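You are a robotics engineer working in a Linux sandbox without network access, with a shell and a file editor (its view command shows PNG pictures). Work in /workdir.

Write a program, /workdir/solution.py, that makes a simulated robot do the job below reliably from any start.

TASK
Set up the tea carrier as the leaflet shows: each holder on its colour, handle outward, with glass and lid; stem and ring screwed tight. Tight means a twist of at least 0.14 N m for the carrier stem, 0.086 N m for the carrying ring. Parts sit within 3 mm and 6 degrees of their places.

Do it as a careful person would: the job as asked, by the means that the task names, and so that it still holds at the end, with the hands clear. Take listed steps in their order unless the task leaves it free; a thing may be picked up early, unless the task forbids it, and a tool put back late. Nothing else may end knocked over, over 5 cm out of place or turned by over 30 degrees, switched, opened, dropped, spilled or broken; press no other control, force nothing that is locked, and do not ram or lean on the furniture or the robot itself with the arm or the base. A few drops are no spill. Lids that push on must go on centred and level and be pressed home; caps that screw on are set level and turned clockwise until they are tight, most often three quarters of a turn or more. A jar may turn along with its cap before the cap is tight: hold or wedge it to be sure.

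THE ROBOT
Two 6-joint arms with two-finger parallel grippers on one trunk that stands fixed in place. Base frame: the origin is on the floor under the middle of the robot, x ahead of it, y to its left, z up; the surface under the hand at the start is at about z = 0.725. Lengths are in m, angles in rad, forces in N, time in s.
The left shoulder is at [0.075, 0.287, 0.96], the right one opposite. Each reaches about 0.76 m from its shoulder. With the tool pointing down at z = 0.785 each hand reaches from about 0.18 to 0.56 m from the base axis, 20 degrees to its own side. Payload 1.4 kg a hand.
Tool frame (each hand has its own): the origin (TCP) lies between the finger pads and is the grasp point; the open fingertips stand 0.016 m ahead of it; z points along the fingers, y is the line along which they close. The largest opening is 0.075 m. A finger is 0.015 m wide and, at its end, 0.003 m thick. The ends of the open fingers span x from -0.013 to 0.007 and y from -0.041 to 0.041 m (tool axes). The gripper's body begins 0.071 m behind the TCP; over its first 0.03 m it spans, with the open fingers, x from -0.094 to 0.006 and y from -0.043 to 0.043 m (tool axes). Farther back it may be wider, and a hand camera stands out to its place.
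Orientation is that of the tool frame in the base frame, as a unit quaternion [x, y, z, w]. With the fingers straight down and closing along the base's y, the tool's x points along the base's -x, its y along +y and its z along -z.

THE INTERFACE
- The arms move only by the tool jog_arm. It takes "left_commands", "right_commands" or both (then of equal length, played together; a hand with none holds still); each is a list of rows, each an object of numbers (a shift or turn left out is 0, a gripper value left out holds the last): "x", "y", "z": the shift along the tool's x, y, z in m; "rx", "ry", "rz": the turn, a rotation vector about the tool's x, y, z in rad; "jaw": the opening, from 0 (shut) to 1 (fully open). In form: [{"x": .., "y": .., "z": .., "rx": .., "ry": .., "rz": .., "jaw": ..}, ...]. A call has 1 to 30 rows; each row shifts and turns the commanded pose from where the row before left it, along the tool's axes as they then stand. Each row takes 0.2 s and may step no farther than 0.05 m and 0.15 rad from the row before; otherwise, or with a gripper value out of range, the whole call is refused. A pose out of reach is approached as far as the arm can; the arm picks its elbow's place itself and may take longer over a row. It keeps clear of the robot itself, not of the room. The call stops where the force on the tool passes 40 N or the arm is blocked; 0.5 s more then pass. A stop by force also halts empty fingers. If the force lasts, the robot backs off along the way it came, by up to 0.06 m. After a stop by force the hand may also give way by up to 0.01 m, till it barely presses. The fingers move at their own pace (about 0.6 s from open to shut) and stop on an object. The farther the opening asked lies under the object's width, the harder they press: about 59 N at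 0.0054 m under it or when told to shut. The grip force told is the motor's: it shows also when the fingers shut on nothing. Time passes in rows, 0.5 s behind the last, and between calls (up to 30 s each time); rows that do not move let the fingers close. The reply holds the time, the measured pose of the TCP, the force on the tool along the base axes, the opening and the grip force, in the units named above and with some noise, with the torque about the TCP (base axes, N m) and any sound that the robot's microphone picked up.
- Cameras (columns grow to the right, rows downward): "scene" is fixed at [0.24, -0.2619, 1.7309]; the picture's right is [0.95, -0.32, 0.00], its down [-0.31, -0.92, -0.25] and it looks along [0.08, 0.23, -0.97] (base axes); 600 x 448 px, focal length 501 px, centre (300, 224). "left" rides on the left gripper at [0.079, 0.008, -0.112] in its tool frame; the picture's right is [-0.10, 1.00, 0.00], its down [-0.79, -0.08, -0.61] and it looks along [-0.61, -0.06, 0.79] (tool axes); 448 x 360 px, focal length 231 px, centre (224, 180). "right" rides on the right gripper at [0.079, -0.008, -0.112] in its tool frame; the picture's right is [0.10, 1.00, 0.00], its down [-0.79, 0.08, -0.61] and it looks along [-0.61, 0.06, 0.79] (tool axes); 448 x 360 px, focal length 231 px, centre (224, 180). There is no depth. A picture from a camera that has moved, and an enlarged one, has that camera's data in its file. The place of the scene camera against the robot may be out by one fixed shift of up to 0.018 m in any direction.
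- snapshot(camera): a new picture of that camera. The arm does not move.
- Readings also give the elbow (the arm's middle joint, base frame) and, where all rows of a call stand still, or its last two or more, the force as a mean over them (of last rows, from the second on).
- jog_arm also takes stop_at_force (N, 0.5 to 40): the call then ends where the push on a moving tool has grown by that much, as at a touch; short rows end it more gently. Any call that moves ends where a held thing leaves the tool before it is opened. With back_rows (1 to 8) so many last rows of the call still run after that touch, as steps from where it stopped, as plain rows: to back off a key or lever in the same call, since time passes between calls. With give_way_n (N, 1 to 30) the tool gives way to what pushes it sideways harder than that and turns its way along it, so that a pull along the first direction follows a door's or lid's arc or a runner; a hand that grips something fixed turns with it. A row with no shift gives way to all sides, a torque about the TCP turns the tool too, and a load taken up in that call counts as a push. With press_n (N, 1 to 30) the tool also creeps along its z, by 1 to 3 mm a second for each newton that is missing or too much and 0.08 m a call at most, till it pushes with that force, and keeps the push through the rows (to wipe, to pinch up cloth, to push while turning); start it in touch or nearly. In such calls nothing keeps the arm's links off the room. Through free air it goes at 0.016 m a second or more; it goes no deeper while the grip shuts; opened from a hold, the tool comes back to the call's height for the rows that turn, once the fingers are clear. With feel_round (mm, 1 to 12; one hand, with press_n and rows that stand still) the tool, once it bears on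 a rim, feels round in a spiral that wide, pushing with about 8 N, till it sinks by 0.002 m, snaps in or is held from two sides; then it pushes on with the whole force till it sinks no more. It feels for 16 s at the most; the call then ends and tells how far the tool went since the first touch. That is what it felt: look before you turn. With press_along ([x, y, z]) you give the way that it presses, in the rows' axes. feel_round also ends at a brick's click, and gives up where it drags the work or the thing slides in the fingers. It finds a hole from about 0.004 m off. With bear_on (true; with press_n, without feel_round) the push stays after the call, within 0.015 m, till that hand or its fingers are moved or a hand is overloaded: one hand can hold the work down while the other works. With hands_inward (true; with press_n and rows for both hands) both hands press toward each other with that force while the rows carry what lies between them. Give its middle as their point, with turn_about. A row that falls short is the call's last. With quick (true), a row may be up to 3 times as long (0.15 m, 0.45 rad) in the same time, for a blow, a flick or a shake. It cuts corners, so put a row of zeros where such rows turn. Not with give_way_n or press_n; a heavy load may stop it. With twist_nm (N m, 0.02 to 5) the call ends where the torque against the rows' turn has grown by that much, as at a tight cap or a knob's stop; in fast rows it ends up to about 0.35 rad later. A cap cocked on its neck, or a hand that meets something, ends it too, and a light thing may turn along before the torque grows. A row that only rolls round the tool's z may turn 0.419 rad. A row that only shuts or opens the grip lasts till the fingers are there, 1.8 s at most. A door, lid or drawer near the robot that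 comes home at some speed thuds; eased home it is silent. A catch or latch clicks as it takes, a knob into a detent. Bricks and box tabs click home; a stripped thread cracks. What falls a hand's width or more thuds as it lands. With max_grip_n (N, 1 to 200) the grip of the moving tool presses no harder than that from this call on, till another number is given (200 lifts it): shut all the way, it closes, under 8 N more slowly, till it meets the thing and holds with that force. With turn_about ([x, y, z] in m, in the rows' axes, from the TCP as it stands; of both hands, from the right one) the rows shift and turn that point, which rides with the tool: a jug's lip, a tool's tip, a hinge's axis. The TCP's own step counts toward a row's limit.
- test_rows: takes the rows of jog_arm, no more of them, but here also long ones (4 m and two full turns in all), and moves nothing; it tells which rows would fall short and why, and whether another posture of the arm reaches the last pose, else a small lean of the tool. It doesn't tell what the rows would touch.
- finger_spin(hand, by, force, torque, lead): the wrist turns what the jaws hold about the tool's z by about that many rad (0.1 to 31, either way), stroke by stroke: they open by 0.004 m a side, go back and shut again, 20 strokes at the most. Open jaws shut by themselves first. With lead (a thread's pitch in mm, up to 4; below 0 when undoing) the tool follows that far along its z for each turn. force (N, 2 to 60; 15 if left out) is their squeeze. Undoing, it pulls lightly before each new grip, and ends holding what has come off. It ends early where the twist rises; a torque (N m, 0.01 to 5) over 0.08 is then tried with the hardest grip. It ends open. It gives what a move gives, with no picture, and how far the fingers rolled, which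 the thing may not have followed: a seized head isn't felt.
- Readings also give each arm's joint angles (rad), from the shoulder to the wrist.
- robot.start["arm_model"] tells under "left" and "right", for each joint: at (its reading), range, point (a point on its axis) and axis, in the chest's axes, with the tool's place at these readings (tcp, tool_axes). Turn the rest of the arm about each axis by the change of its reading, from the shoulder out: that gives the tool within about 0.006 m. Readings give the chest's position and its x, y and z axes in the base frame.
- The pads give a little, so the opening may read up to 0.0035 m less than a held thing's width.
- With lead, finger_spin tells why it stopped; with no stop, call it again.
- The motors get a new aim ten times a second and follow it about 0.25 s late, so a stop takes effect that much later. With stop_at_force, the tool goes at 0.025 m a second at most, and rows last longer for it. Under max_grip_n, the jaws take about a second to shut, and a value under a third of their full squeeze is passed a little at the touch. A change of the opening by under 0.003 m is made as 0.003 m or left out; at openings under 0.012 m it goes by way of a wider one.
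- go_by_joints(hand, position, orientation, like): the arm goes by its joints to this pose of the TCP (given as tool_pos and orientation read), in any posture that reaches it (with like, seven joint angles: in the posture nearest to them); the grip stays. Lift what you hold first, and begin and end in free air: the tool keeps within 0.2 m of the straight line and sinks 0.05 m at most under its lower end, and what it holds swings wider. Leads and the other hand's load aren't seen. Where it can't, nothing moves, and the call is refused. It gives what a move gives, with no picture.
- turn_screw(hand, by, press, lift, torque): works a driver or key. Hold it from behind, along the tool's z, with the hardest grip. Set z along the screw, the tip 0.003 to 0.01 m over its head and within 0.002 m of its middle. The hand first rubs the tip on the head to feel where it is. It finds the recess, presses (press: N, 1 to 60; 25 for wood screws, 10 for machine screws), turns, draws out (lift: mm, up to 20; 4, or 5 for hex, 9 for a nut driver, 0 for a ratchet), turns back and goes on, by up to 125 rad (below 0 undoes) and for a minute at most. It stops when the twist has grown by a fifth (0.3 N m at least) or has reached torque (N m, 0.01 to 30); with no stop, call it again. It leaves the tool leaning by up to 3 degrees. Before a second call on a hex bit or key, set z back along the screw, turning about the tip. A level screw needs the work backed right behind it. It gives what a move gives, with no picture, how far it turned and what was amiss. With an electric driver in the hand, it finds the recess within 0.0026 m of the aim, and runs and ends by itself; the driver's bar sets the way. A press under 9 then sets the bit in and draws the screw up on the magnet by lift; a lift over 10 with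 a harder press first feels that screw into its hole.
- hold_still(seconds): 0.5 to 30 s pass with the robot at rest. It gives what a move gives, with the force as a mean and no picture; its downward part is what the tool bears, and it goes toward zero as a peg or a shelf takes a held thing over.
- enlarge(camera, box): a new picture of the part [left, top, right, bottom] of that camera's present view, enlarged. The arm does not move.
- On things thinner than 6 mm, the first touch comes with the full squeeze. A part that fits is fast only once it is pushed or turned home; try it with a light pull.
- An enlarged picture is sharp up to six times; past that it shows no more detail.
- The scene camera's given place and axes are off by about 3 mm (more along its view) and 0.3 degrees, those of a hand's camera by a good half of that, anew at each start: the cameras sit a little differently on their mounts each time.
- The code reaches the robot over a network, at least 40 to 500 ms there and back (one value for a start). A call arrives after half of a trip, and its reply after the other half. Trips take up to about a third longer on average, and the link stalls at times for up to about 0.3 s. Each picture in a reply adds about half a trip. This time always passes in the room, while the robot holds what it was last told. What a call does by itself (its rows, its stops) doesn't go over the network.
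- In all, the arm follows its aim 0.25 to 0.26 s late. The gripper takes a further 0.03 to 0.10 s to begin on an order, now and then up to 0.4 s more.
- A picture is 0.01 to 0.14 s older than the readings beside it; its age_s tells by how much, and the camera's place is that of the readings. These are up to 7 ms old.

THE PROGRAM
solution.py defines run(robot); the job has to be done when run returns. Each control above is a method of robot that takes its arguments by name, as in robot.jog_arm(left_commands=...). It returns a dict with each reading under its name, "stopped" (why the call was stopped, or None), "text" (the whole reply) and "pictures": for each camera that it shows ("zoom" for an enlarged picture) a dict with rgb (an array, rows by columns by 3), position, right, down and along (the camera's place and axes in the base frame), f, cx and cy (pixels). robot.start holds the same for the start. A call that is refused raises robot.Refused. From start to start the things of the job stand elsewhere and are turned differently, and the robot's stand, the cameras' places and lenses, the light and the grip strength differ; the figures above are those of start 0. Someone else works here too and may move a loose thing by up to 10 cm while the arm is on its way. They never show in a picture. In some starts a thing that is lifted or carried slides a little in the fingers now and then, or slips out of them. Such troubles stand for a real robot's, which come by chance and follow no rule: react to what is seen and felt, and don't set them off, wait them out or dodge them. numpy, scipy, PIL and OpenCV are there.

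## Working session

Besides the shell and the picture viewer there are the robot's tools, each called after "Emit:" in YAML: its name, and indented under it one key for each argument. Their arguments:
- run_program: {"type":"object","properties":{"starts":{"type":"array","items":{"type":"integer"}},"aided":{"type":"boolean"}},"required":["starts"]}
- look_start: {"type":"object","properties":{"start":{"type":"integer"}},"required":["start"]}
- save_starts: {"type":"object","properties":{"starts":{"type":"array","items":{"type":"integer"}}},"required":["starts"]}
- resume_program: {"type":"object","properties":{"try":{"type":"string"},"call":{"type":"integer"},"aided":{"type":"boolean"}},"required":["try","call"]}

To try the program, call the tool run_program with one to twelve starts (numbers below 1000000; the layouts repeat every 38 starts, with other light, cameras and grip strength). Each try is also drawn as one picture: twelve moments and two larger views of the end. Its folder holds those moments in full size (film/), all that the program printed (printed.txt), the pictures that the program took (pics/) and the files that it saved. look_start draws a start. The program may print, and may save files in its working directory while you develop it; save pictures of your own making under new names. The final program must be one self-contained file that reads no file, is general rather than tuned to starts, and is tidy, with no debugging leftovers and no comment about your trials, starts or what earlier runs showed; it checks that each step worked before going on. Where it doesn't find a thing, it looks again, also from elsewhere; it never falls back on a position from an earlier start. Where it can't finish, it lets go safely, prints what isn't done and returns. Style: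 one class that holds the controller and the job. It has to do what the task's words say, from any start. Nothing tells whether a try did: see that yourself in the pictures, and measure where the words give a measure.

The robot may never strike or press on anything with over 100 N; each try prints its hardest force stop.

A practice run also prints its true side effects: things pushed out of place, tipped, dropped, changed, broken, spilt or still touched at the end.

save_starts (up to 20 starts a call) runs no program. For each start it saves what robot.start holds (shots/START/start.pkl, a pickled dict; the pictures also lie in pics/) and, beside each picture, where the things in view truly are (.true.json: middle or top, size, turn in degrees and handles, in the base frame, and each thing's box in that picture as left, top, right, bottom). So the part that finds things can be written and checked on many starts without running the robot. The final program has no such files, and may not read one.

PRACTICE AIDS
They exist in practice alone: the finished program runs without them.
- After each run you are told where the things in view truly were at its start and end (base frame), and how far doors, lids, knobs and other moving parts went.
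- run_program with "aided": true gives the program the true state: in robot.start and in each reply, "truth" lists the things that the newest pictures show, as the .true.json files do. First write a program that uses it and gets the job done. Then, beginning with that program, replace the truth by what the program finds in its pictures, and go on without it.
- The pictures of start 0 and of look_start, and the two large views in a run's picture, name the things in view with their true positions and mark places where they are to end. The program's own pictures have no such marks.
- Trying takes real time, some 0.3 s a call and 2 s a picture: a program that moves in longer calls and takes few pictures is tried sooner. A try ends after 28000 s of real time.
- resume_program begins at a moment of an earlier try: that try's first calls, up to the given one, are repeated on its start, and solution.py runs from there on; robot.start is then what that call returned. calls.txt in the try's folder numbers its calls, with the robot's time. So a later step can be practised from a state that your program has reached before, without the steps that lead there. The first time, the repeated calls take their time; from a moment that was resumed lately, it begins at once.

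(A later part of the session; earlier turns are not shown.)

```bash
cd /workdir && cat src/h_handling.py
```

```text
    # ------------------------------------------------------------ planning grasps

    def grasp_costs(self, arm, part, tools, opening, top):
        """How awkward each tool pose is, from there up by top; inf where the arm can't reach or has no room."""
        joints = self.true_joints(arm, shift(np.outer([0, top / 2, top], UP))[:, None, None] @ tools)
        slack = self.slack(arm, joints).min(0)
        gap = np.zeros(slack.shape)
        if (slack > 0).any():
            gaps = self.clearance(arm, joints[:, slack > 0].reshape(-1, 6), opening, self.obstacles(part))
            gap[slack > 0] = gaps.reshape(3, -1).min(0)
        stretch = -0.53 - joints[..., 2].min(0)
        strains = np.maximum([(0.015 - gap) / 0.005, (0.2 - slack) / 0.1, stretch / 0.3], 0)
        return np.where(gap > 3 * MM, (strains ** 2).sum(0) + joints[0, ..., 4] ** 2 + 0.2 * joints[0, ..., 5] ** 2, np.inf)

    def pick_costs(self, arm, part, pose):
        """How awkward each grasp of a part at this pose is. The fingers must close about level."""
        grip = part.grip
        tools = pose @ grip.poses
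        slope = abs(tools[..., 2, 1])
        return self.grasp_costs(arm, part, tools, grip.wide, RISE) + np.where(slope < 0.3, grip.costs + (slope / 0.12) ** 2, np.inf)

    def seat_costs(self, arm, part):
        """How awkward each grasp is at the part's seat: by its turn there, by yaw and by tilt."""
        grip = part.grip
        tools = self.pose(self.tray) @ part.seat @ spin(2, YAWS)[:, None] @ grip.poses[0]
        costs = self.grasp_costs(arm, part, tools, grip.loose, max(grip.depth + 0.02, RISE))
        if part.kind in THREADS:
            costs = costs[CLOCKWISE[:10]].mean(0)
        costs = costs[TURNED]
        if part.kind == "holder":
            costs[1:] = np.inf
        if grip is LYING_RING:
            costs[:, 1:] = np.inf
        return costs

    def free_spots(self, part):
        """The roomiest places on the table for a part, between those where things have stood."""
        grid = level_grid((0.23, -0.44), (0.66, 0.45), 0.01, 0)
        room = np.minimum(*(distance_to(self.obstacles(part), grid + height * UP) for height in (0.01, 0.04)))
        room[Delaunay(self.footings).find_simplex(grid[..., :2]) < 0] = 0
        cells = [cell[::-1] for cell in peaks(room, 30, 4)]
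        return shift([grid[cell] for cell in cells if room[cell] >= min(0.042, room.max())])

    def moves(self, part, relayed):
        """Ways to move a part on: straight to its seat, or else to free spots from which a grasp leads there."""
        grip, pose, moves = part.grip, self.pose(part), []
        picks = [self.pick_costs(arm, part, pose) for arm in self.arms]
        seats = [self.seat_costs(arm, part) for arm in self.arms]
        for spot in self.free_spots(part) if relayed else [None]:
            places, goals = seats, part.seat @ spin(2, YAWS)
            if relayed:
                goals = spot @ spin(2, YAWS) @ grip.rest
                places = [self.grasp_costs(arm, part, goals[0] @ grip.poses, grip.wide, RISE)[TURNED] for arm in self.arms]
                onward = np.min([(place + grip.costs + seat.min(0)).min((1, 2)) for place, seat in zip(places, seats)], 0)
                unchanged = norm((goals - pose) * [0.1, 0.1, 0.1, 1], axis=(1, 2)) < 0.04
                places = [place + (4 + onward + 99 * unchanged)[:, None, None] for place in places]
            for arm, pick, place in zip(self.arms, picks, places):
                total = pick + place
                turn, yaw, tilt = np.unravel_index(total.argmin(), total.shape)
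                moves.append(Item(cost=total.min(), part=part, arm=arm, grasp=grip.poses[yaw, tilt], goal=goals[turn],
                                  sort="relay" if relayed else "seat"))
        return moves

    def toppled(self, part):
        return (self.pose(part) @ inv(part.grip.rest))[2, 2] < 0.7

    def turnings(self, part):
        """Ways to lay a toppled part down anew, turned so that a grasp can right it."""
        grip, pose, moves = part.grip, self.pose(part), []
        corners, level = moved(pose, surface_points(SOLIDS[part.kind])), abs((pose @ grip.poses)[..., 2, 1]) < 0.09
        picks = [self.pick_costs(arm, part, pose)[level] for arm in self.arms]
        unfit = 99 * (abs(TILTS[np.nonzero(level)[1]]) > 56 * DEGREE)
        for spot in self.free_spots(part)[:12] if level.any() else ():
            ways = spot @ spin(2, YAWS) @ shift(-np.r_[corners[:, :2].mean(0), corners[:, 2].min()])
            places = [self.grasp_costs(arm, part, (ways @ pose)[:, None] @ grip.poses[level], grip.wide, RISE) for arm in self.arms]
            onward = (np.min(places, 0) + unfit).min(1) + 99 * (distance_to(self.obstacles(part), moved(ways, corners)).min(1) < 0.012)
            for arm, pick, place in zip(self.arms, picks, places):
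                total = 12 + pick + place + onward[:, None]
                turn, grasp = np.unravel_index(total.argmin(), total.shape)
                moves.append(Item(cost=total.min(), part=part, arm=arm, grasp=grip.poses[level][grasp], goal=ways[turn] @ pose, sort="relay"))
        return moves

    def drags(self, part):
        """Ways to drag a part a little toward the tray, where it may be grasped."""
        pose, others, moves = self.pose(part), self.obstacles(part), []
        corners = moved(pose, surface_points(SOLIDS[part.kind]))
        middle = moved(pose @ inv(part.grip.rest), np.zeros(3))
        tools = shift(np.r_[middle[:2], TABLE + DRAG_HEIGHTS[part.kind] * MM]) @ DRAG_TOOLS
        balls = gripper_balls(0.0)[gripper_balls(0.0)[:, 2] < -5 * MM]
        own = [Item(pose=pose @ solid.pose, half=solid.half) for solid in SOLIDS[part.kind]]
        tools = tools[(distance_to(own, moved(tools, balls[:, :3])) - balls[:, 3]).min(1) > 0][None]
        for arm in self.arms:
            start = self.grasp_costs(arm, part, tools, 0.0, RISE)[0] + (np.arccos(-tools[0, :, 2, 2]) / 0.4) ** 2
            best = tools[:, np.argsort(start)[:40]]
            for angle in np.linspace(-1.5, 1.5, 7) if start.min() < np.inf else ():
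                way = 0.055 * heading(bearing(self.pose(self.tray)[:3, 3] - middle) + angle)
                if distance_to(others, corners + np.linspace(way / 5, way, 5)[:, None]).min() > 4 * MM:
                    total = np.sort(start)[:40] + self.grasp_costs(arm, part, shift(way) @ best, 0.0, RISE)[0]
                    onward = min(30, *(self.pick_costs(hand, part, shift(way) @ pose).min() for hand in self.arms))
                    moves.append(Item(cost=12 + total.min() / 3 + onward + abs(angle), part=part, arm=arm,
                                      grasp=inv(pose) @ best[0, total.argmin()], goal=shift(way) @ pose, sort="drag"))
        return moves

    def plan(self, parts):
        """The easiest move for any of the parts."""
        moves = [move for part in parts for move in self.moves(part, False)]
        for part in parts:
            if min(move.cost for move in moves) > (25 if part is self.stem else 9) and not self.on_thread(part):
                moves += self.moves(part, True)
        for part in parts:
            if min(move.cost for move in moves) > 25 and part.parent is None:
                moves += self.turnings(part) if self.toppled(part) else self.drags(part) if part.kind in DRAG_HEIGHTS else []
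        return min(moves, key=lambda move: move.cost)

    # ------------------------------------------------------------ picking and placing

    def settle(self, arm, frame, goal, near):
        """Brings the tool or its load down to a pose in free air.

        The joints stick and slip in small moves, so each correction is a hop that makes all of them slide."""
        ends = self.true_joints(arm, shift([0 * UP, 0.016 * UP]) @ goal @ self.pose(arm, frame))
        hop = ends[1] - ends[0]
        more = np.copysign(np.maximum(LEAST_SLIDE - abs(hop), 0), hop)
        shares = np.array([0.5, 1, 0.83, 0.67, 0.5, 0.33, 0.17, 0])
        for count in range(9):
            now = self.pose(frame)
            aim = nudged(now, change_between(now, goal) * (1 if count < 2 else 0.6))
            path = self.true_joints(arm, aim @ self.pose(arm, frame)) + np.outer(shares, hop) + np.outer(np.maximum(2 * shares - 1, 0), more)
            self.move(arm, path[int(now[2, 3] - goal[2, 3] > 0.008):])
            miss = change_between(self.pose(frame), goal)
            self.say("  miss", miss * [1e3, 1e3, 1e3, 57, 57, 57]) #DEV
            if norm(miss[:2]) < near + 0.08 * MM * count and abs(miss[2]) < 2 * MM and norm(miss[3:]) < 1.2 * DEGREE:
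                return
        if norm(miss[:3]) > 4 * MM:
            raise RuntimeError("the %s hand does not get to its place" % arm.name)

    def sink(self, arm, frame, goal, height=0.0):
        """Lowers the tool or its load toward that height over a pose. Returns the height that it got to."""
        self.move(arm, self.line(arm, shift(height * UP) @ goal @ self.pose(arm, frame), 4 * MM))
        self.say("  sink", height, change_between(goal, self.pose(frame)) * [1e3, 1e3, 1e3, 57, 57, 57], self.reply[arm.name + "_wrist_force"]) #DEV
        return (self.pose(frame) - goal)[2, 3]

    def rise(self, arm, height):
        self.move(arm, self.line(arm, shift(height * UP) @ self.pose(arm), 8 * MM))

    def view_of(self, arm, *things, more=()):
        """A view that shows the things, and more points, as large as can be."""
        points = np.vstack([moved(self.pose(thing), surface_points(SOLIDS[thing.kind])) for thing in things] + list(more))
        pixels = project(Item(pose=self.pose(arm.camera), f=arm.lens.f, centre=arm.lens.centre), points)
        zoom = min((arm.lens.size / (np.ptp(pixels, axis=0) + 24)).min(), 4)
        return self.picture(arm, (pixels.min(0) + pixels.max(0)) / 2, zoom)

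    def watch(self, arm, part):
        """Looks at a part that stands on its own."""
        view = self.view_of(arm, part)
        part.found = self.follow(view, [part], part, spreads(6, 0, 0, 10), 3)
        if not part.found:
            raise RuntimeError("the %s is not where it was" % part.name)
        self.fit_turn(view, part, 180)

    def watch_neighbours(self, arm):
        """Checks that the loose parts in plain view near the hand still stand where they were."""
        view = self.picture(arm)
        for part in self.parts:
            pose = self.pose(part)
            if part.found and part.parent is None and part is not self.stem and norm((pose - self.pose(arm))[:2, 3]) < 0.2:
                plain = sample(view.free, project(view, moved(pose, surface_points(SOLIDS[part.kind])))).mean() > 0.9
                if plain and len(self.trace(view, part).points) > 80 and self.evidence([view], part, [pose]).merit < 0.22:
                    part.found = False
                    raise RuntimeError("the %s is not where it was" % part.name)

    def watch_load(self, arm, view):
        """Checks how the load sits in the fingers. If it does not show there, it is sought farther along them."""
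        if not any(self.follow(view, [arm.held], arm.grip, np.r_[slid, 0, slid, 0.02, turned, 0.05], guesses, 0.2)
                   for slid, turned, guesses in ((3 * MM, 0.1, 3), (0.012, 0.25, 30))):
            raise RuntimeError("the %s does not show in the hand" % arm.held.name)
        self.fit_turn(view, arm.held, 20)

    def watch_tray(self, view):
        if not self.follow(view, self.on_tray(), self.tray, spreads(5, 0, 0, 3), 0):
            self.loosen(self.tray, spreads(40, 0, 0, 20))
            raise RuntimeError("the tray is not where it was")

    def grasp(self, arm, part, force=25):
        """Shuts the fingers on a part, which from then on rides on the hand."""
        grip, standing = part.grip, self.pose(part)
        self.jog(arm, [], 0.0, max_grip_n=force)
        self.say("  opening", arm.opening, self.reply[arm.name + "_grip_force"]) #DEV
        if not -4.5 * MM < arm.opening - grip.width < 3 * MM:
            part.found = False
            self.jog(arm, [], grip.wide)
            raise RuntimeError("the fingers missed the %s" % part.name)
        between = inv(self.pose(arm)) @ standing @ shift(grip.height * UP)
        axis = between[:3, grip.axis]
        between = nudged(between, np.r_[0, -between[1, 3], 0, np.cross(axis, unit(axis * [1, 0, 1]))])
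        self.reset(arm.grip, arm, between, np.r_[2 * MM, 0.2 * MM, 2 * MM, 0.012, 0.05, 0.012])
        self.covariance[arm.grip.slot, arm.grip.slot][3:, 3:] += np.outer(axis, axis) * (3 * DEGREE) ** 2
        self.reset(part, arm.grip, shift(-grip.height * UP), np.zeros(6))
        self.suggest(part, None, standing, spreads(3, 0.3, 2, 10))
        arm.held = part

    def release(self, arm, parent):
        """Eases off and opens the fingers. The part from then on rides on the parent."""
        part = arm.held
        self.reset(part, parent, self.pose(part, parent), spreads(1, 1, 1.5, 2))
        self.rise(arm, 0.7 * part.grip.press)
        arm.held = None
        self.jog(arm, [], part.grip.loose)

    def approach(self, arm, part, grasp, opening):
        """Takes the hand over a pose on a part and looks. Returns whether the part is as it was planned for."""
        planned = self.pose(part) @ grasp
        self.travel(arm, self.true_joints(arm, shift(RISE * UP) @ planned), opening)
        self.watch(arm, part)
        self.watch_neighbours(arm)
        change = change_between(planned, self.pose(part) @ grasp)
        return norm(change[:3]) < 8 * MM and norm(change[3:]) < 7 * DEGREE

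    def drag(self, arm, part, grasp, goal):
        """Drags a part over the table with the shut fingers."""
        self.settle(arm, arm, shift(0.018 * UP) @ self.pose(part) @ grasp, 2 * MM)
        self.sink(arm, arm, self.pose(part) @ grasp)
        part.found = False
        self.move(arm, self.line(arm, goal @ grasp, 4 * MM))
        self.rise(arm, RISE)
        self.reset(part, None, goal, np.zeros(6))

    def take(self, arm, part, grasp):
        """Takes hold of a part that is just under the hand."""
        hover = part.grip.hover + 0.012 * self.toppled(part)
        self.settle(arm, arm, shift(hover * UP) @ self.pose(part) @ grasp, 1.2 * MM)
        self.watch(arm, part)
        self.move(arm, self.line(arm, self.pose(part) @ grasp, 4 * MM))
        self.say("  at", change_between(self.pose(part) @ grasp, self.pose(arm)) * [1e3, 1e3, 1e3, 57, 57, 57]) #DEV
        self.grasp(arm, part)

    def lift(self, arm):
        """Lifts the load till it is clear of the things round it, and checks that it has come along."""
        heights = np.arange(LOW, 0.09, 4 * MM)
        joints = self.true_joints(arm, shift(np.outer(heights, UP)) @ self.pose(arm))
        self.rise(arm, heights[np.minimum(self.clearance(arm, joints, arm.opening, self.obstacles(), arm.held), 0.012).argmax()])
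        self.watch_load(arm, self.view_of(arm, arm.held))

    def bring(self, arm, part, seat):
        """Takes the held part to just over the way into its seat, a pose on the tray."""
        depth = part.grip.depth
        self.travel(arm, self.true_joints(arm, self.pose(self.tray) @ shift((depth + 0.02) * UP) @ seat @ self.pose(arm, part)))
        for height, near in ((7 * MM, 9 * MM), (3 * MM, 0.5 * MM)):
            around = moved(self.pose(self.tray) @ seat, 0.04 * heading(YAWS) + (depth - 0.015) * UP)
            view = self.view_of(arm, part, more=[around])
            self.watch_load(arm, view)
            self.watch_tray(view)
            self.settle(arm, part, self.pose(self.tray) @ shift((depth + height) * UP) @ seat, near)

    def insert(self, arm, part, seat):
        """Sets the held part on its seat. If it catches on the way, it is lifted and aimed anew."""
        grip = part.grip
        for _ in range(4):
            self.bring(arm, part, seat)
            goal = self.pose(self.tray) @ seat
            if grip.depth < 0.012 or self.sink(arm, part, goal, grip.depth - 9 * MM) < grip.depth - 3 * MM:
                if self.sink(arm, part, goal, -grip.press) < grip.proud:
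                    if part.kind in THREADS: #DEV
                        view = self.view_of(arm, part, more=[moved(goal, 0.04 * heading(YAWS) - 0.01 * UP)]); self.watch_load(arm, view); self.watch_tray(view); self.say("SEATED", brief(inv(seat) @ self.pose(part, self.tray))) #DEV
                    return
            self.rise(arm, grip.depth + 0.02 - (self.pose(part) - goal)[2, 3])
        raise RuntimeError("the %s does not go into its place" % part.name)

    def set_down(self, arm, part, goal):
        """Sets the held part down at a pose on the table."""
        self.travel(arm, self.true_joints(arm, shift(0.025 * UP) @ goal @ self.pose(arm, part)))
        self.sink(arm, part, goal, 8 * MM)
        self.sink(arm, part, goal, -part.grip.press)
        self.release(arm, None)
        self.reset(part, None, shift((self.pose(part) - goal)[:3, 3] * [1, 1, 0]) @ goal, spreads(2, 0.3, 0.3, 4))
        self.rise(arm, RISE)
        self.watch(arm, part)

    # ------------------------------------------------------------ screwing

    def stroke(self, arm, part, running):
        """Turns the gripped part clockwise in steps, as far as the arm can. Returns whether it got tight.

        The list running gathers the twists that were read so far."""
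        tray, obstacles, turned, twist = self.pose(self.tray), self.obstacles(part), 0, 0
        while turned < 175:
            step = 20 if twist < 0.08 else 10
            path = self.true_joints(arm, tray @ spin(2, np.linspace(0, -step, 4)[1:] * DEGREE) @ self.pose(arm, self.tray))
            if self.slack(arm, path).min() < 0 or self.clearance(arm, path, arm.opening, obstacles).min() < 3 * MM:
                break
            if self.jog(arm, path):
                self.say("STOP", self.reply["stopped"]) #DEV
                self.jog(arm, [], 0.0)
                break
            self.say("  twist", self.reply[arm.name + "_moment"], self.reply[arm.name + "_wrist_force"], round(arm.opening * 1e3, 1), self.pose(arm, self.tray)[:3, 3] * 1e3) #DEV
            idle = np.median(running)
            running.append(self.twist(arm, 1))
            turned, twist = turned + step, running[-1] - idle
            if twist > 0.7 * THREADS[part.kind].twist and self.twist(arm, 4) - idle > THREADS[part.kind].twist:
                return True
        return False

    def twist(self, arm, count):
        """The mean of several readings of the torque that resists a clockwise turn."""
        readings = [self.reply[arm.name + "_moment"][2]]
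        while len(readings) < count:
            self.jog(arm, [])
            readings.append(self.reply[arm.name + "_moment"][2])
        if count > 1: self.say("READINGS", readings) #DEV
        return np.mean(readings)

    def reach_back(self, arm, part):
        """Swings the open hand round the part to the grasp that allows the longest stroke."""
        grip, pose = THREADS[part.kind].grip, self.pose(part)
        costs = self.grasp_costs(arm, part, pose @ grip.poses, grip.wide, RISE)
        total = np.minimum(np.maximum.accumulate(costs[CLOCKWISE]), 9).mean(0) + costs + grip.costs
        if total.min() == np.inf:
            raise RuntimeError("the %s hand has no room to turn the %s" % (arm.name, part.name))
        ends = np.array([self.pose(arm, part), grip.poses.reshape(-1, 4, 4)[total.argmin()]])
        outward = bearing(moved(inv(pose), np.array(SHOULDERS[arm.name]))) + np.pi
        yaws = outward + wrap(bearing(ends[:, :3, 1]) - np.pi / 2 - outward)
        start, end = spin(2, -yaws) @ ends
        change = np.r_[change_between(start, end), yaws[1] - yaws[0]]
        shares = np.linspace(0, 1, int(norm(change[3:]) / 0.13) + 3)[1:]
        tools = [pose @ spin(2, yaws[0] + share * change[6]) @ nudged(start, share * change[:6]) for share in shares]
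        self.move(arm, self.true_joints(arm, np.array(tools)))
        self.say("  back", np.degrees(yaws - outward), np.degrees(np.arccos(-end[2, 2])), change_between(tools[-1], self.pose(arm)) * [1e3, 1e3, 1e3, 57, 57, 57]) #DEV

    def on_thread(self, part):
        """Whether a part that screws on is at its place, where it may have caught and must not be lifted."""
        return part.kind in THREADS and norm((self.pose(part, self.tray) - part.seat)[:3, 3] * [1, 1, 0.4]) < 4 * MM

    def screw(self, arm, part):
        """Screws the held part, which sits on its thread, tight. Ends with the hand open."""
        self.reset(part, self.tray, self.pose(part, self.tray), np.zeros(6))
        arm.held, part.grip, running = None, GRIPS[part.kind], [0.0, self.twist(arm, 1)]
        for count in range(40):
            tight = self.stroke(arm, part, running)
            yaw = bearing(self.pose(arm, self.tray)[:3, 1]) + np.pi / 2 * (arm.opening < 0.012)
            self.jog(arm, [], part.grip.wide)
            self.reset(part, self.tray, shift(self.pose(part, self.tray)[2, 3] * UP) @ spin(2, yaw), spreads(0.3, 1, 1, 8))
            self.watch_tray(self.view_of(arm, part))
            self.say("STROKE", count, part.name, round(part.support, 2), brief(self.pose(part, self.tray)), brief(self.pose(self.tray))) #DEV
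            if tight:
                return
            self.reach_back(arm, part)
            self.jog(arm, [], 0.0, max_grip_n=60)
            if arm.opening < 2 * MM:
                part.found = False
                raise RuntimeError("the %s is off its thread" % part.name)
            self.rise(arm, -2 * MM)
        raise RuntimeError("the %s does not get tight" % part.name)
```

```bash
cd /workdir && cat src/i_job.py src/d_room.py; cat dev/up.py; ls runs | tail -30
```

```text
    # ------------------------------------------------------------ the steps of the leaflet

    def judge(self, part):
        """Marks a part as done if it shows on its seat. After a few tries the whole tolerance is granted."""
        pose = inv(part.seat) @ self.pose(part, self.tray)
        turn = change_between(np.eye(4), pose if part.kind == "holder" else aligned(pose[:3, 2]))[3:]
        misfit = max(norm(pose[:3, 3]) / (3 * MM), norm(turn) / (6 * DEGREE))
        part.found = part.support > 0
        part.done = part.found and misfit < (1 if part.kind in THREADS else np.interp(part.tries, (2, 5), (0.6, 1)))
        self.say("JUDGED", part.name, part.done, round(part.support, 2), brief(pose), round(misfit, 2)) #DEV

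    def carry_out(self, move):
        """Makes a planned move, unless a close look at the part calls for a new plan."""
        arm, part = move.arm, move.part
        self.say("PLAN", part.name, arm.name, move.cost, move.sort, np.degrees(np.arccos(-(self.pose(part) @ move.grasp)[2, 2]))) #DEV
        if move.cost == np.inf:
            part.found = False
            raise RuntimeError("no hand can bring the %s to its place" % part.name)
        if not self.approach(arm, part, move.grasp, 0.0 if move.sort == "drag" else part.grip.wide):
            return
        if move.sort == "drag":
            return self.drag(arm, part, move.grasp, move.goal)
        threaded = self.on_thread(part)
        self.take(arm, part, move.grasp)
        if not threaded:
            self.lift(arm)
            if move.sort == "relay":
                return self.set_down(arm, part, move.goal)
            self.insert(arm, part, shift(THREADS[part.kind].start * UP) @ move.goal if part.kind in THREADS else move.goal)
        part.tries += 1
        if part.kind in THREADS:
            self.screw(arm, part)
        else:
            self.release(arm, self.tray)
            part.pose[2, 3] = part.seat[2, 3]
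        self.rise(arm, RISE)
        view = self.view_of(arm, part)
        self.watch_tray(view)
        self.fit_turn(view, part, 30)
        self.judge(part)

    def inspect(self, parts):
        """Judges parts on the tray anew, from several sides."""
        supports = np.zeros(len(parts))
        for part in parts:
            self.loosen(part, spreads(1, 1, 1, 1))
        for view in self.views_round(moved(self.pose(self.tray), parts[0].seat[2, 3] * UP), 3):
            self.watch_tray(view)
            supports = np.maximum(supports, [part.support for part in parts])
            for part in parts:
                self.fit_turn(view, part, 30)
        for part, part.support in zip(parts, supports):
            self.judge(part)

    def still_holds(self, arm):
        """Whether the load is still between the fingers, and shows there."""
        self.jog(arm, [], 0.0)
        try:
            self.watch_load(arm, self.picture(arm))
        except RuntimeError:
            return False
        return arm.opening > 2 * MM

    def let_go(self):
        """Sets down what a hand still holds, opens it and takes it up."""
        for arm in self.arms:
            part = arm.held
            if part and self.still_holds(arm):
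                self.lift(arm)
                goals = (self.free_spots(part)[:, None] @ spin(2, YAWS) @ part.grip.rest).reshape(1, -1, 4, 4)
                costs = self.grasp_costs(arm, part, goals @ self.pose(arm, part), part.grip.loose, RISE)
                self.set_down(arm, part, goals[0, np.argmin(costs + 10 * norm((goals - self.pose(part))[..., :2, 3], axis=-1))])
            elif part:
                self.reset(part, None, self.pose(part), np.zeros(6))
                arm.held, part.found = None, False
            if not arm.parked:
                if arm.opening > 2 * MM and self.reply[arm.name + "_grip_force"] > 5:
                    self.jog(arm, [], arm.opening + 0.025)
                if self.clearance(arm, self.true_joints(arm)[None], arm.opening, self.obstacles()) < 0.03:
                    self.jog(arm, self.line(arm, shift(RISE * UP) @ self.pose(arm)))

    def complete(self, parts):
        """Does one step of the leaflet and inspects it. After a mishap it lets go, looks anew and goes on."""
        troubled = False
        for _ in range(4 * len(parts) + 12):
            todo = [part for part in parts if not part.done]
            try:
                if troubled:
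                    self.let_go()
                    self.find_tray(self.arms[0])
                    troubled = False
                for part in self.parts:
                    if not part.found:
                        self.find(part)
                if todo:
                    astray = [part for part in todo if norm(self.pose(part, self.tray)[:2, 3]) < 0.12]
                    self.carry_out(self.plan(astray or todo))
                else:
                    self.inspect(parts)
                    if all(part.done for part in parts):
                        return
            except (RuntimeError, self.robot.Refused) as mishap:
                print("Mishap:", mishap)
                self.say("MISHAP", mishap) #DEV
                troubled = True
        raise LookupError("the step with the %s could not be finished" % parts[0].kind)

    def get_bearings(self):
        if self.tray.found: return #DEV
        for arm in self.arms:
            self.find_tray(arm)
            self.calibrate(arm)
        self.survey()

    def work(self):
        self.get_bearings()
        for kind in SEAT_HEIGHTS:
            self.checkpoint(kind) #DEV
            if all(part.done for part in self.parts if part.kind == kind): continue #DEV
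            self.complete([part for part in self.parts if part.kind == kind])

    def withdraw(self):
        self.let_go()
        for arm in self.arms:
            self.park(arm)

    def run(self):
        for phase in (self.work, self.withdraw):
            try:
                phase()
            except (RuntimeError, LookupError, self.robot.Refused) as mishap:
                print("Stopped:", mishap)
                self.say("STOPPED", traceback.format_exc()) #DEV
        print("Not done:", ", ".join(part.name for part in self.parts if not part.done) or "nothing")


# ---------------------------------------------------------------- room to move

def cylinder(low, high, radius, pose=np.eye(4)):
    return Item(pose=pose @ shift(MM * UP * (low + high) / 2), half=MM * np.array([radius, (high - low) / 2]))


def box(low, high, pose=np.eye(4)):
    return Item(pose=pose @ shift(MM * np.add(low, high) / 2), half=MM * np.subtract(high, low) / 2)


LEAFLET_SLOPE = spin(1, -60 * DEGREE)
SOLIDS = {
    "tray": [cylinder(0, 12, 104), cylinder(12, 18, 4)],
    "holder": [cylinder(0, 36, 24), box((24, -3, 10), (42, 3, 35))],
    "glass": [cylinder(0, 40, 21), cylinder(40, 78, 25.5)],
    "lid": [cylinder(0, 9, 27), cylinder(9, 12, 17), cylinder(12, 27, 7)],
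    "bowl": [cylinder(0, 30, 28)],
    "cover": [cylinder(0, 8, 29), cylinder(8, 20, 10)],
    "stem": [cylinder(0, 36, 11), cylinder(36, 112, 5.5), cylinder(112, 125, 14), cylinder(125, 180, 4)],
    "ring": [cylinder(0, 12, 11.2), cylinder(-3, 3, 19, shift((0, 0, 0.033)) @ spin(0, np.pi / 2))],
    "block": [cylinder(0, 38, 43)],
    "leaflet": [box((0, -215, -150), (305, 215, 2), LEAFLET_SLOPE)],
}
STAND = [box((-200, -435, 797), (174, 435, 863))] + [cylinder(-100, 260, 75, shift(at)) for at in SHOULDERS.values()]


def gripper_balls(opening):
    """Balls (x, y, z, radius) that enclose the gripper and its camera, in the tool frame."""
    finger = []
    for z in (16, 11, 5, -2, -10, -19, -29, -39, -50, -60):
        back = np.interp(z, (-60, -45, -25, 16), (-94, -60, -40, -13))
        for x in np.linspace(7, back, int((7 - back) / (14 - z / 2.5)) + 3):
            finger += [(x, opening / MM / 2 + y, z, 0) for y in (0, 3 + (16 - z) * 17 / 76)]
    body = [(x, y, -88, 17) for x, y in product((-80, -56, -32, -8), (-36, -12, 12, 36))]
    wrist = [(-44, 0, -125, 32), (-44, 0, -160, 32), (-44, 0, -200, 38), (-100, 0, -190, 42), (-80, 0, -120, 22)]
    camera = [(79, -12, -112, 15), (79, 12, -112, 15)] + [(x, 0, -112, 8) for x in (0, 15, 30, 45, 60)]
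    return MM * np.vstack([finger, np.array(finger) * [1, -1, 1, 1], body, wrist, camera])


def surface_points(solids):
    points = []
    for solid in solids:
        if len(solid.half) == 3:
            local = np.array(list(product((-1, 1), repeat=3))) * solid.half
        else:
            rim = solid.half[0] * heading(np.arange(0, 6.28, min(0.8, 0.01 / solid.half[0])))
            local = np.vstack([rim + z * UP for z in np.linspace(-1, 1, int(solid.half[1] / 0.01) + 2) * solid.half[1]])
        points.append(moved(solid.pose, local))
    return np.vstack(points)


def distance_to(solids, points, far=0.05):
    """Distance from each point to the nearest solid, negative inside. Points come in rows of near neighbours."""
    least = np.full(points.shape[:-1], far + 0.045)
    low, high = points.min(-2), points.max(-2)
    for solid in solids:
        middle = solid.pose[:3, 3]
        near = norm(np.clip(middle, low, high) - middle, axis=-1) < norm(solid.half) + far + 0.045
        if near.any():
            local = abs((points[near] - middle) @ solid.pose[:3, :3])
            if len(solid.half) == 2:
                local = np.stack([np.hypot(local[..., 0], local[..., 1]), local[..., 2]], -1)
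            beyond = local - solid.half
            least[near] = np.minimum(least[near], norm(np.maximum(beyond, 0), axis=-1) + np.minimum(beyond.max(-1), 0))
    return least


# ---------------------------------------------------------------- grasps

YAWS, TILTS = np.arange(0, 360, 10) * DEGREE, np.r_[-90, -40:66:5, 75, 90] * DEGREE
TURNED = np.add.outer(range(len(YAWS)), range(len(YAWS))) % len(YAWS)
CLOCKWISE = TURNED[-np.arange(19)]
RISE, LOW = 0.045, 0.022
LEAST_SLIDE = DEGREE * np.array([0.6, 1.5, 1.5, 1.5, 1.2, 1.2])


def grip_for(kind, tips, top, width, widest, depth, press=4, proud=3, rest=np.eye(4), yaws=range(len(YAWS)), body=None):
    """The grasps of a part that has the pose rest on the table, by yaw and tilt.

    In mm: to what height the fingertips reach down from what top, the part's width there and at most above,
    how deep it sinks into its place, how far it is pressed on, how proud of its seat it may seem to stop and,
    if its turn matters, the radius of its round body."""
    bite = MM * np.c_[-3 + 7 * np.clip(TILTS / 0.8, -1, 1), 0 * TILTS, 12 + 0 * TILTS]
    poses = pointing(*np.meshgrid(YAWS, TILTS, indexing="ij")) @ shift(-bite)
    lowest = moved(poses, MM * np.array([(7, 0, 16), (-13, 0, 16)]))[..., 2].min(-1)
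    poses[..., 2, 3] += tips * MM - lowest
    poses = inv(rest) @ poses
    balls = np.vstack([gripper_balls((widest + more) * MM) for more in (6, 16)])
    gaps = (distance_to(SOLIDS[kind], moved(poses, balls[:, :3])) - balls[:, 3]).min(-1)
    usable = (gaps > 2 * MM) & np.isin(range(len(YAWS)), yaws)[:, None]
    return Item(poses=poses, costs=np.where(usable, (TILTS / 0.6) ** 2, np.inf), rest=rest, width=width * MM,
                height=moved(inv(rest), (tips + 8) * MM * UP)[2], hover=(top - tips + 4) * MM,
                wide=(widest + 16) * MM, loose=(widest + 8) * MM, depth=depth * MM, press=press * MM, proud=proud * MM,
                axis=abs(rest[2, :3]).argmax(), body=body and body * MM)


GRIPS = {
    "holder": grip_for("holder", 15, 36, 48, 48, 8, body=27),
    "glass": grip_for("glass", 54, 78, 49, 51, 32, proud=6),
    "lid": grip_for("lid", 15.5, 27, 14, 14, 2.5, press=1.5, proud=3.5),
    "stem": grip_for("stem", 109, 125, 28, 28, 5.5),
    "bowl": grip_for("bowl", 8, 30, 56, 56, 55),
    "cover": grip_for("cover", 10.5, 20, 20, 20, 30),
    "ring": grip_for("ring", 25, 52, 38, 38, 6, yaws=(9, 27), body=12),
}
LYING_RING = grip_for("ring", 0.5, 24, 38, 38, 6, rest=LYING, body=21)
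# Of the parts that screw on: the grasps for turning, how high over its seat the thread starts, and the twist to
# reach (N m). The ring is best taken by its flat faces, square or a little ahead, else across its loop.
THREADS = {
    "stem": Item(grip=GRIPS["stem"], start=4 * MM, twist=0.27),
    "ring": Item(grip=grip_for("ring", 25, 52, 38, 38, 0, yaws=(0, 9, 15, 16, 17, 18, 27, 33, 34, 35)), start=5 * MM, twist=0.22),
}
THREADS["ring"].grip.costs[[9, 27]] += 1.5
# A part that no grasp reaches is dragged with shut fingers, hooked into it or pressed on it down to this height (mm).
DRAG_HEIGHTS = {"holder": 25, "lid": 21, "bowl": 19, "cover": 14, "ring": -1}
DRAG_TOOLS = np.array([pointing(yaw, tilt) @ spin(2, roll) @ shift((0.003, 0, -0.016))
                       for yaw, tilt, roll in product(YAWS, np.arange(5, 80, 10) * DEGREE, YAWS[::3])])
DRAG_TOOLS[:, 2, 3] += 0.01 * abs(DRAG_TOOLS[:, 2, 0]) + 0.003 * abs(DRAG_TOOLS[:, 2, 1])


"upper-case log lines"
import sys,glob,re
for run in sorted(glob.glob('/workdir/runs/%s*'%sys.argv[1].replace('_','_start')),key=lambda r:int(r.split('start')[-1])):
    print('==',run[14:])
    for l in open(run+'/log.txt'):
        l=re.sub(r'(\.\d\d)\d+',r'\1',re.sub(' +',' ',l.strip()).replace('[ ','[').replace(' ]',']')).replace(' for the','').replace(' place','');w=l.split()
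        if len(w)>2 and w[2].isupper() and w[2] not in sys.argv[2:]+['CHECKPOINT','STROKE']: print(w[0],' '.join(w[2:])[:150])
026_start10
026_start11
026_start13
026_start14
026_start15
026_start5
026_start6
026_start7
026_start8
026_start9
027_start0
027_start1
027_start12
027_start15
027_start16
027_start17
027_start18
027_start19
027_start4
027_start8
028_start0
028_start1
028_start15
028_start16
028_start17
028_start18
028_start19
028_start4
028_start6
028_start8
```

```bash
cd /workdir && diff dev/src_027/h_handling.py src/h_handling.py | grep -n "" | sed -n '1,400p' | grep -A60 -n "def stroke\|def screw" | head -120; sed -n '/def stroke/,$p' dev/src_027/h_handling.py
```

```text
    def stroke(self, arm, part, running):
        """Turns the gripped part clockwise in steps, as far as the arm can. Returns whether it got tight.

        The list running gathers the twists that were read so far."""
        tray, obstacles, turned, twist = self.pose(self.tray), self.obstacles(part), 0, 0
        while turned < 175:
            step = 20 if twist < 0.08 else 10
            path = self.true_joints(arm, tray @ spin(2, np.linspace(0, -step, 4)[1:] * DEGREE) @ self.pose(arm, self.tray))
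            if self.slack(arm, path).min() < 0 or self.clearance(arm, path, arm.opening, obstacles).min() < 3 * MM:
                break
            if self.jog(arm, path):
                self.say("STOP", self.reply["stopped"]) #DEV
                self.jog(arm, [], 0.0)
                break
            self.say("  twist", self.reply[arm.name + "_moment"], self.reply[arm.name + "_wrist_force"], round(arm.opening * 1e3, 1), self.pose(arm, self.tray)[:3, 3] * 1e3) #DEV
            idle = np.median(running)
            running.append(self.twist(arm, 1))
            turned, twist = turned + step, running[-1] - idle
            if twist > 0.7 * THREADS[part.kind].twist and self.twist(arm, 4) - idle > THREADS[part.kind].twist:
                return True
        return False

    def twist(self, arm, count):
        """The mean of several readings of the torque that resists a clockwise turn."""
        readings = [self.reply[arm.name + "_moment"][2]]
        while len(readings) < count:
            self.jog(arm, [])
            readings.append(self.reply[arm.name + "_moment"][2])
        if count > 1: self.say("READINGS", readings) #DEV
        return np.mean(readings)

    def reach_back(self, arm, part):
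        """Swings the open hand round the part to the grasp that allows the longest stroke."""
        grip, pose = THREADS[part.kind].grip, self.pose(part)
        costs = self.grasp_costs(arm, part, pose @ grip.poses, grip.wide, RISE)
        total = np.minimum(np.maximum.accumulate(costs[CLOCKWISE]), 9).mean(0) + costs + grip.costs
        if total.min() == np.inf:
            raise RuntimeError("the %s hand has no room to turn the %s" % (arm.name, part.name))
        ends = np.array([self.pose(arm, part), grip.poses.reshape(-1, 4, 4)[total.argmin()]])
        outward = bearing(moved(inv(pose), np.array(SHOULDERS[arm.name]))) + np.pi
        yaws = outward + wrap(bearing(ends[:, :3, 1]) - np.pi / 2 - outward)
        start, end = spin(2, -yaws) @ ends
        change = np.r_[change_between(start, end), yaws[1] - yaws[0]]
        shares = np.linspace(0, 1, int(norm(change[3:]) / 0.13) + 3)[1:]
        tools = [pose @ spin(2, yaws[0] + share * change[6]) @ nudged(start, share * change[:6]) for share in shares]
        self.move(arm, self.true_joints(arm, np.array(tools)))
        self.say("  back", np.degrees(yaws - outward), np.degrees(np.arccos(-end[2, 2])), change_between(tools[-1], self.pose(arm)) * [1e3, 1e3, 1e3, 57, 57, 57]) #DEV

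    def screw(self, arm, part):
        """Screws the held part, which sits on its thread, tight. Ends with the hand open."""
        wide, running = THREADS[part.kind].grip.wide, [0.0, self.twist(arm, 1)]
        for count in range(40):
            tight = self.stroke(arm, part, running)
            yaw = bearing(self.pose(arm, self.tray)[:3, 1]) + np.pi / 2 * (arm.opening < 0.012)
            if arm.held:
                self.release(arm, self.tray, wide)
            else:
                self.jog(arm, [], wide)
            self.reset(part, self.tray, shift(self.pose(part, self.tray)[2, 3] * UP) @ spin(2, yaw), spreads(0.3, 1, 1, 8))
            self.watch_tray(self.view_of(arm, part))
            self.say("STROKE", count, part.name, round(part.support, 2), brief(self.pose(part, self.tray)), brief(self.pose(self.tray))) #DEV
            if tight:
                return
            self.reach_back(arm, part)
            self.jog(arm, [], 0.0, max_grip_n=60)
            if arm.opening < 2 * MM:
                raise RuntimeError("the %s is off its thread" % part.name)
            self.rise(arm, -2 * MM)
        raise RuntimeError("the %s does not get tight" % part.name)
```

```bash
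cd /workdir && python dev/up.py 028_4 | tail -30; grep -n "PLAN stem" runs/028_start4/log.txt; awk '/PLAN stem/{f=1} f' runs/028_start4/log.txt | cut -c1-200 | head -90
```

```text
454 JUDGED lid yellow True 0.75 [-0.1 0.6 0.2] [-0. -0. 79.7] 0.21
454 PLAN lid blue left 1.93 seat 29.99
483 JUDGED lid blue True 0.69 [0.6 -0.8 0.] [0.1 0.1 -60.] 0.33
483 PLAN lid white right 2.47 seat 35.00
511 JUDGED lid white True 0.69 [-1.2 0.5 -0.] [0. 0. -110.] 0.41
518 JUDGED lid red True 0.9 [-1. -0. 0.3] [-0. 0.1 -150.3] 0.36
518 JUDGED lid yellow True 0.86 [-0.1 0.6 0.2] [0.1 0.2 79.7] 0.23
518 JUDGED lid green True 0.83 [-0.3 0.8 -0.] [0.1 0.3 59.9] 0.3
518 JUDGED lid blue True 0.8 [0.6 -0.8 0.1] [-0.1 0.3 -60.] 0.34
518 JUDGED lid white True 0.85 [-1.2 0.5 0.2] [-0. 0.1 -110.] 0.44
518 PLAN stem right 0.04 seat 2.49
538 SEATED [0.7 -0.2 -0.7] [-0.1 -0.2 -0.2]
654 READINGS [0.22, 0.26, 0.31, 0.23]
658 READINGS [0.35, 0.36, 0.31, 0.3]
662 JUDGED stem True 0.68 [0.1 0.1 0.1] [0. -0.2 -21.3] 0.05
668 MISHAP the tray is not where it was
683 JUDGED stem True 0.82 [-0.1 0.1 -0.] [-0.1 0. -21.3] 0.04
683 PLAN bowl left 0.53 seat 25.00
694 ROUTE 4 0.01 0.01
710 JUDGED bowl True 0.67 [-0.7 0.1 -0.3] [-0.2 -0. -179.5] 0.26
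718 JUDGED bowl True 0.74 [-0.1 -0.1 -0.3] [-0.1 -0.2 -179.5] 0.11
718 PLAN cover left 5.55 seat 50.0
747 JUDGED cover True 0.74 [-1.1 0.3 -0.2] [-0.1 -0.1 -169.8] 0.37
755 JUDGED cover True 0.73 [-0.4 -0.3 -0.3] [-0. 0. -169.8] 0.19
755 PLAN ring right 6.75 relay 25.00
774 PLAN ring left 1.44 seat 15.00
796 SEATED [-0.3 -0.1 0.8] [-0.2 0.3 0.4]
1030 READINGS [0.38, 0.34, 0.32, 0.31]
1034 JUDGED ring True 0.55 [0. 0.2 0.2] [-0.5 0.2 -94.3] 0.09
1043 JUDGED ring True 0.78 [-0. 0.6 -0.2] [-0.3 -0.2 -94.8] 0.2
431:518 t1053 PLAN stem right 0.047290837002478214 seat 2.499999999999953
518 t1053 PLAN stem right 0.047290837002478214 seat 2.499999999999953
521 t1063 follow 521 [206, 205, 143, 0, 176] 0.2s stem:0.64 [-1.5  0.8  0.7]
523 t1066   miss [-0.75  3.74 -4.13  0.35  0.47  0.67]
524 t1068   miss [-0.49 -1.   -0.05  0.12  0.06  0.09]
525 t1068 follow 525 [177, 170, 131, 130, 154] 0.1s stem:0.58 [-0.5  0.4 -0. ]
526 t1071   at [-0.14  0.28 -0.25 -0.11  0.06  0.16]
527 t1072   opening 0.0274 24.7
529 t1075 follow 529 [204, 205, 208, 131, 200] 0.1s stem:0.79 [-2. -1. -0.]
529 t1075   low [ 61  61  61  61  35  22  22  22  22  35  48  74 100 113 113 113 100  61] [0 0 0 0 0 0 0 0 0 0 0 0 0 0 0 0 0 0] 19
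531 t1081 follow 531 [168, 168, 116, 165, 164] 0.1s stem:0.77 [-0.  0. -0.]
531 t1081 follow 531 [1197, 1195] 0.4s tray:0.77 [ 0.8 -2.  -0.1] holder:0.71 [ 0.8 -1.8 -0.2] holder:0.68 [ 0.7 -2.   0.2] holder:0.53 [ 0.9 -2.  -0.1] holder:0.55 [ 0.9 -1.9 -0.4] glass:0.60 [ 0.8 -
532 t1084   miss [-2.07 -0.68 -1.44  0.03  0.23 -0.87]
533 t1084 follow 533 [162, 161, 158, 160, 126] 0.1s stem:0.75 [-0.   0.  -0.1]
533 t1084 follow 533 [1170, 1190] 0.4s tray:0.76 [-0.1  1.4  0.2] holder:0.66 [-0.1  1.4  0.2] holder:0.75 [-0.1  1.5  0.1] holder:0.56 [-0.1  1.5  0.3] holder:0.58 [-0.2  1.4  0.4] glass:0.63 [-0.1  
534 t1088   miss [0.77 0.61 1.61 0.27 0.15 0.14]
535 t1090   miss [ 0.78 -1.01 -0.98  0.   -0.04 -0.03]
536 t1093   miss [ 0.55 -0.34 -1.28 -0.   -0.05  0.06]
537 t1094   sink -0.004 [ 0.17  1.38 -0.64  0.29 -0.15 -0.01] [0.9, 0.0, 2.0]
538 t1094 follow 538 [162, 168, 94, 90, 171] 0.1s stem:0.74 [-0.  -0.1 -0. ]
538 t1094 follow 538 [1191, 1217] 0.4s tray:0.75 [-0.1  0.6 -0. ] holder:0.67 [-0.1  0.4 -0.1] holder:0.70 [ 0.   0.8 -0.1] holder:0.51 [-0.2  0.8  0. ] holder:0.57 [-0.3  0.6  0. ] glass:0.61 [-0.1  
538 t1094 SEATED [ 0.7 -0.2 -0.7] [-0.1 -0.2 -0.2]
539 t1096   twist [0.06, 0.07, 0.02] [0.3, -1.1, 1.3] 27.4 [  1.55   3.41 133.61]
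540 t1098   twist [-0.01, 0.05, 0.04] [1.3, 0.9, 1.4] 27.4 [  2.57   2.13 134.  ]
541 t1100   twist [-0.04, -0.15, 0.05] [-0.1, -0.4, 2.8] 27.4 [  2.74   1.17 133.59]
542 t1101   twist [0.06, 0.03, 0.02] [0.3, -0.2, 2.7] 27.4 [  3.55  -0.57 133.9 ]
543 t1102   twist [-0.01, -0.1, 0.03] [0.1, 0.5, 0.8] 27.4 [  2.95  -1.4  133.74]
544 t1104   twist [-0.04, -0.06, 0.03] [0.3, -0.1, 0.3] 27.4 [  2.07  -2.11 133.71]
545 t1105   twist [-0.03, 0.08, 0.03] [0.5, -0.4, 0.7] 27.4 [  1.48  -3.13 133.56]
546 t1107   twist [-0.03, -0.24, 0.02] [-0.7, -0.6, 3.1] 27.4 [  0.17  -3.58 133.25]
548 t1108 follow 548 [1224, 1225] 0.4s tray:0.77 [ 0.4  0.  -0. ] holder:0.70 [ 0.4  0.  -0.1] holder:0.66 [ 0.4  0.  -0.1] holder:0.61 [ 0.4  0.  -0. ] holder:0.64 [0.4 0.  0. ] glass:0.62 [ 0.4  0. 
548 t1108 STROKE 0 stem 0.72 [ 0.  -0.  11.4] [   0.1   -0.1 -169.4] [ 395.  -109.1  724.9] [  0.1  -0.  175.7]
549 t1115   back [-113.26   66.71] 4.999999999999992 [ 0.03 -0.   -4.34 -0.07  0.63 -0.93]
552 t1119   twist [0.13, 0.25, 0.04] [0.9, -1.3, 0.1] 27.2 [  1.07   2.85 133.05]
553 t1120   twist [0.21, 0.01, 0.04] [-1.6, -1.5, 1.0] 27.2 [  2.11   2.74 133.06]
554 t1122   twist [-0.01, 0.04, 0.04] [-1.3, -1.0, 0.2] 27.2 [  2.72   2.52 133.22]
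555 t1123   twist [0.17, -0.03, 0.05] [-2.0, -1.8, 1.1] 27.2 [  2.76   2.05 132.93]
556 t1125   twist [0.01, 0.05, 0.04] [1.1, 1.4, 0.1] 27.2 [  3.22   0.3  132.93]
557 t1126   twist [0.18, -0.05, 0.0] [1.7, -0.6, 1.1] 27.2 [  2.8   -0.88 133.01]
558 t1128   twist [0.1, 0.04, 0.05] [1.1, -0.3, 0.9] 27.3 [  2.22  -1.88 132.72]
559 t1129   twist [0.25, -0.39, 0.0] [0.3, -0.1, -0.4] 27.3 [  1.4   -3.15 132.99]
560 t1131   twist [0.03, -0.51, 0.01] [-0.5, 0.8, 1.3] 27.3 [  0.04  -2.99 132.44]
562 t1132 follow 562 [1165, 1169] 0.4s tray:0.78 [ 0.5 -0.4  0. ] holder:0.72 [ 0.6 -0.2 -0. ] holder:0.61 [ 0.4 -0.3  0. ] holder:0.63 [ 0.5 -0.4  0.1] holder:0.70 [ 0.6 -0.5  0.1] glass:0.54 [ 0.6 -
562 t1132 STROKE 1 stem 0.69 [ 0.  -0.1 11.3] [   0.1    0.  -170.6] [ 395.  -109.2  724.9] [  0.1  -0.  175.7]
563 t1139   back [-112.96   65.5 ] 4.999999999999992 [-1.14 -0.12 -0.35  0.19  0.87 -1.31]
566 t1142   twist [0.09, 0.37, 0.04] [1.8, -1.6, 0.4] 27.1 [  1.12   3.03 137.3 ]
567 t1144   twist [0.18, 0.31, 0.02] [0.5, -1.4, 0.0] 27.1 [  1.88   2.64 137.21]
568 t1145   twist [0.22, -0.04, 0.01] [-0.8, -1.7, -0.5] 27.1 [  2.73   1.73 137.16]
569 t1147   twist [0.13, -0.06, 0.06] [-2.2, -0.1, -0.4] 27.1 [  2.23   1.48 137.18]
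570 t1148   twist [0.07, 0.13, 0.07] [2.0, -0.6, 1.5] 27.1 [  3.32  -0.52 137.42]
571 t1150   twist [0.05, 0.04, 0.03] [1.5, -0.4, 1.5] 27.1 [  2.72  -1.53 137.17]
572 t1151   twist [0.12, 0.05, 0.05] [0.8, -1.2, 0.1] 27.1 [  1.98  -2.25 137.05]
573 t1153   twist [0.09, -0.01, 0.02] [0.0, -0.7, 1.7] 27.1 [  1.22  -2.85 136.99]
574 t1154   twist [-0.05, -0.51, 0.0] [-1.2, 0.0, 1.5] 27.1 [ -0.26  -2.72 136.97]
576 t1155 follow 576 [1206, 1217] 0.4s tray:0.78 [ 0.8 -0.4  0.4] holder:0.70 [ 0.8 -0.3  0.3] holder:0.56 [ 0.7 -0.4  0.4] holder:0.56 [ 0.8 -0.5  0.5] holder:0.70 [ 0.9 -0.5  0.5] glass:0.56 [ 0.8 -
576 t1155 STROKE 2 stem 0.7 [ 0.1 -0.1 10.9] [   0.1   -0.1 -175. ] [ 395.  -109.2  725. ] [  0.   -0.  175.7]
577 t1163   back [-115.21   71.15] 4.999999999999992 [-0.93  1.47 -0.15  0.05  0.16 -0.59]
580 t1166   twist [0.14, -0.05, 0.06] [-0.5, -1.8, -0.4] 27.1 [  0.2    1.85 136.55]
581 t1168   twist [0.11, -0.03, 0.05] [-0.9, -2.4, -0.2] 27.1 [  0.53   2.14 136.53]
582 t1169   twist [0.05, 0.3, 0.04] [1.0, 0.1, 0.9] 27.1 [  1.17   1.67 136.67]
583 t1171   twist [0.17, -0.01, 0.04] [-0.8, -0.7, -0.6] 27.1 [  2.19   0.84 136.58]
584 t1172   twist [0.3, -0.13, 0.03] [-0.6, -1.9, -0.1] 27.1 [  1.79   0.18 136.6 ]
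585 t1174   twist [0.03, -0.07, 0.0] [0.6, 0.6, 0.5] 27.1 [  1.74  -0.65 136.55]
586 t1175   twist [0.41, -0.3, -0.03] [-1.6, -0.4, -1.4] 27.1 [  1.2   -1.31 136.42]
587 t1177   twist [0.06, 0.14, 0.0] [0.8, -0.6, 0.8] 27.1 [  0.76  -1.58 136.37]
588 t1178   twist [-0.11, -0.03, 0.05] [-0.3, 0.6, 0.6] 27.1 [  0.32  -1.85 136.33]
590 t1179 follow 590 [1195, 1196] 0.4s tray:0.77 [0.2 0.  0. ] holder:0.75 [0.2 0.1 0. ] holder:0.65 [0.2 0.1 0. ] holder:0.65 [0.2 0.  0.1] holder:0.63 [ 0.3 -0.   0.1] glass:0.54 [0.3 0.1 0. ] glass
590 t1179 STROKE 3 stem 0.69 [ 0.  -0.  10.4] [   0.1    0.  -163.9] [ 395.1 -109.2  725. ] [  0.   -0.  175.7]
591 t1186   back [-108.52   72.19] 4.999999999999992 [ 0.2  -1.34 -0.26  0.09  0.44 -1.12]
594 t1190   twist [0.14, 0.3, 0.02] [-0.6, -1.0, 0.9] 27.2 [  0.7    4.01 135.76]
595 t1192   twist [-0.08, 0.25, 0.04] [1.1, -1.1, 0.1] 27.2 [  2.09   4.14 135.66]
596 t1193   twist [0.15, -0.07, 0.05] [-0.9, -3.0, 0.1] 27.2 [  3.25   2.82 135.5 ]
597 t1195   twist [0.07, -0.17, 0.05] [-1.5, -1.1, -0.6] 27.2 [  4.71   0.93 136.01]
598 t1196   twist [0.05, -0.14, 0.03] [0.9, -1.1, -0.1] 27.2 [  4.4   -0.39 135.6 ]
599 t1198   twist [0.15, -0.26, 0.02] [-1.6, -1.2, 0.3] 27.2 [  4.46  -2.01 135.59]
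600 t1199   twist [0.24, -0.38, 0.01] [-1.2, -0.5, 0.8] 27.2 [  3.36  -2.91 135.61]
601 t1201   twist [-0.05, 0.22, 0.06] [1.1, -1.0, 1.9] 27.2 [  2.4   -4.51 135.52]
602 t1202   twist [-0.04, -0.47, -0.05] [-2.0, -1.1, 1.4] 27.2 [  0.99  -4.85 135.5 ]
604 t1203 follow 604 [1150, 1155] 0.4s tray:0.79 [0.3 0.  0.2] holder:0.74 [0.3 0.1 0.2] holder:0.63 [0.3 0.1 0.2] holder:0.56 [ 0.3 -0.   0.2] holder:0.66 [ 0.3 -0.   0.3] glass:0.54 [0.3 0.1 0.2] gl
604 t1203 STROKE 4 stem 0.7 [ 0.  -0.1 10. ] [   0.1   -0.  -165.1] [ 395.1 -109.2  725. ] [  0.   -0.  175.7]
605 t1210   back [-107.35   71.06] 4.999999999999992 [ 1.64 -0.02 -1.29  0.3   0.14 -1.33]
608 t1214   twist [0.12, 0.2, 0.01] [1.3, 0.0, -0.8] 27.3 [  0.25   3.77 134.24]
609 t1215   twist [0.07, 0.29, 0.02] [0.4, 0.0, -0.2] 27.3 [  1.89   3.37 134.54]
610 t1217   twist [0.05, 0.25, 0.04] [-0.3, -0.5, -1.0] 27.3 [  3.17   2.85 134.63]
611 t1218   twist [0.33, -0.07, 0.0] [-3.0, -3.3, 0.8] 27.3 [  4.11   0.9  134.37]
612 t1220   twist [0.06, -0.03, 0.06] [-0.9, -1.1, -0.5] 27.3 [  4.2   -0.5  134.44]
613 t1221   twist [0.28, -0.18, 0.0] [-0.4, -0.5, -0.2] 27.3 [  3.33  -1.42 134.53]
614 t1223   twist [0.17, 0.04, 0.03] [0.7, -0.8, 1.0] 27.3 [  3.26  -3.14 134.33]
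615 t1224   twist [0.16, -0.07, 0.06] [-0.6, -0.6, 1.6] 27.3 [  1.78  -3.47 134.35]
616 t1226   twist [0.03, -0.5, -0.02] [-1.3, -1.1, 1.5] 27.3 [  0.67  -4.5  134.02]
618 t1227 follow 618 [1124, 1122] 0.4s tray:0.78 [0.1 0.7 0.1] holder:0.70 [0.1 0.7 0.1] holder:0.63 [ 0.1  0.7 -0. ] holder:0.63 [0.1 0.8 0. ] holder:0.69 [0.  0.8 0.1] glass:0.52 [0.1 0.7 0.1] glass
```

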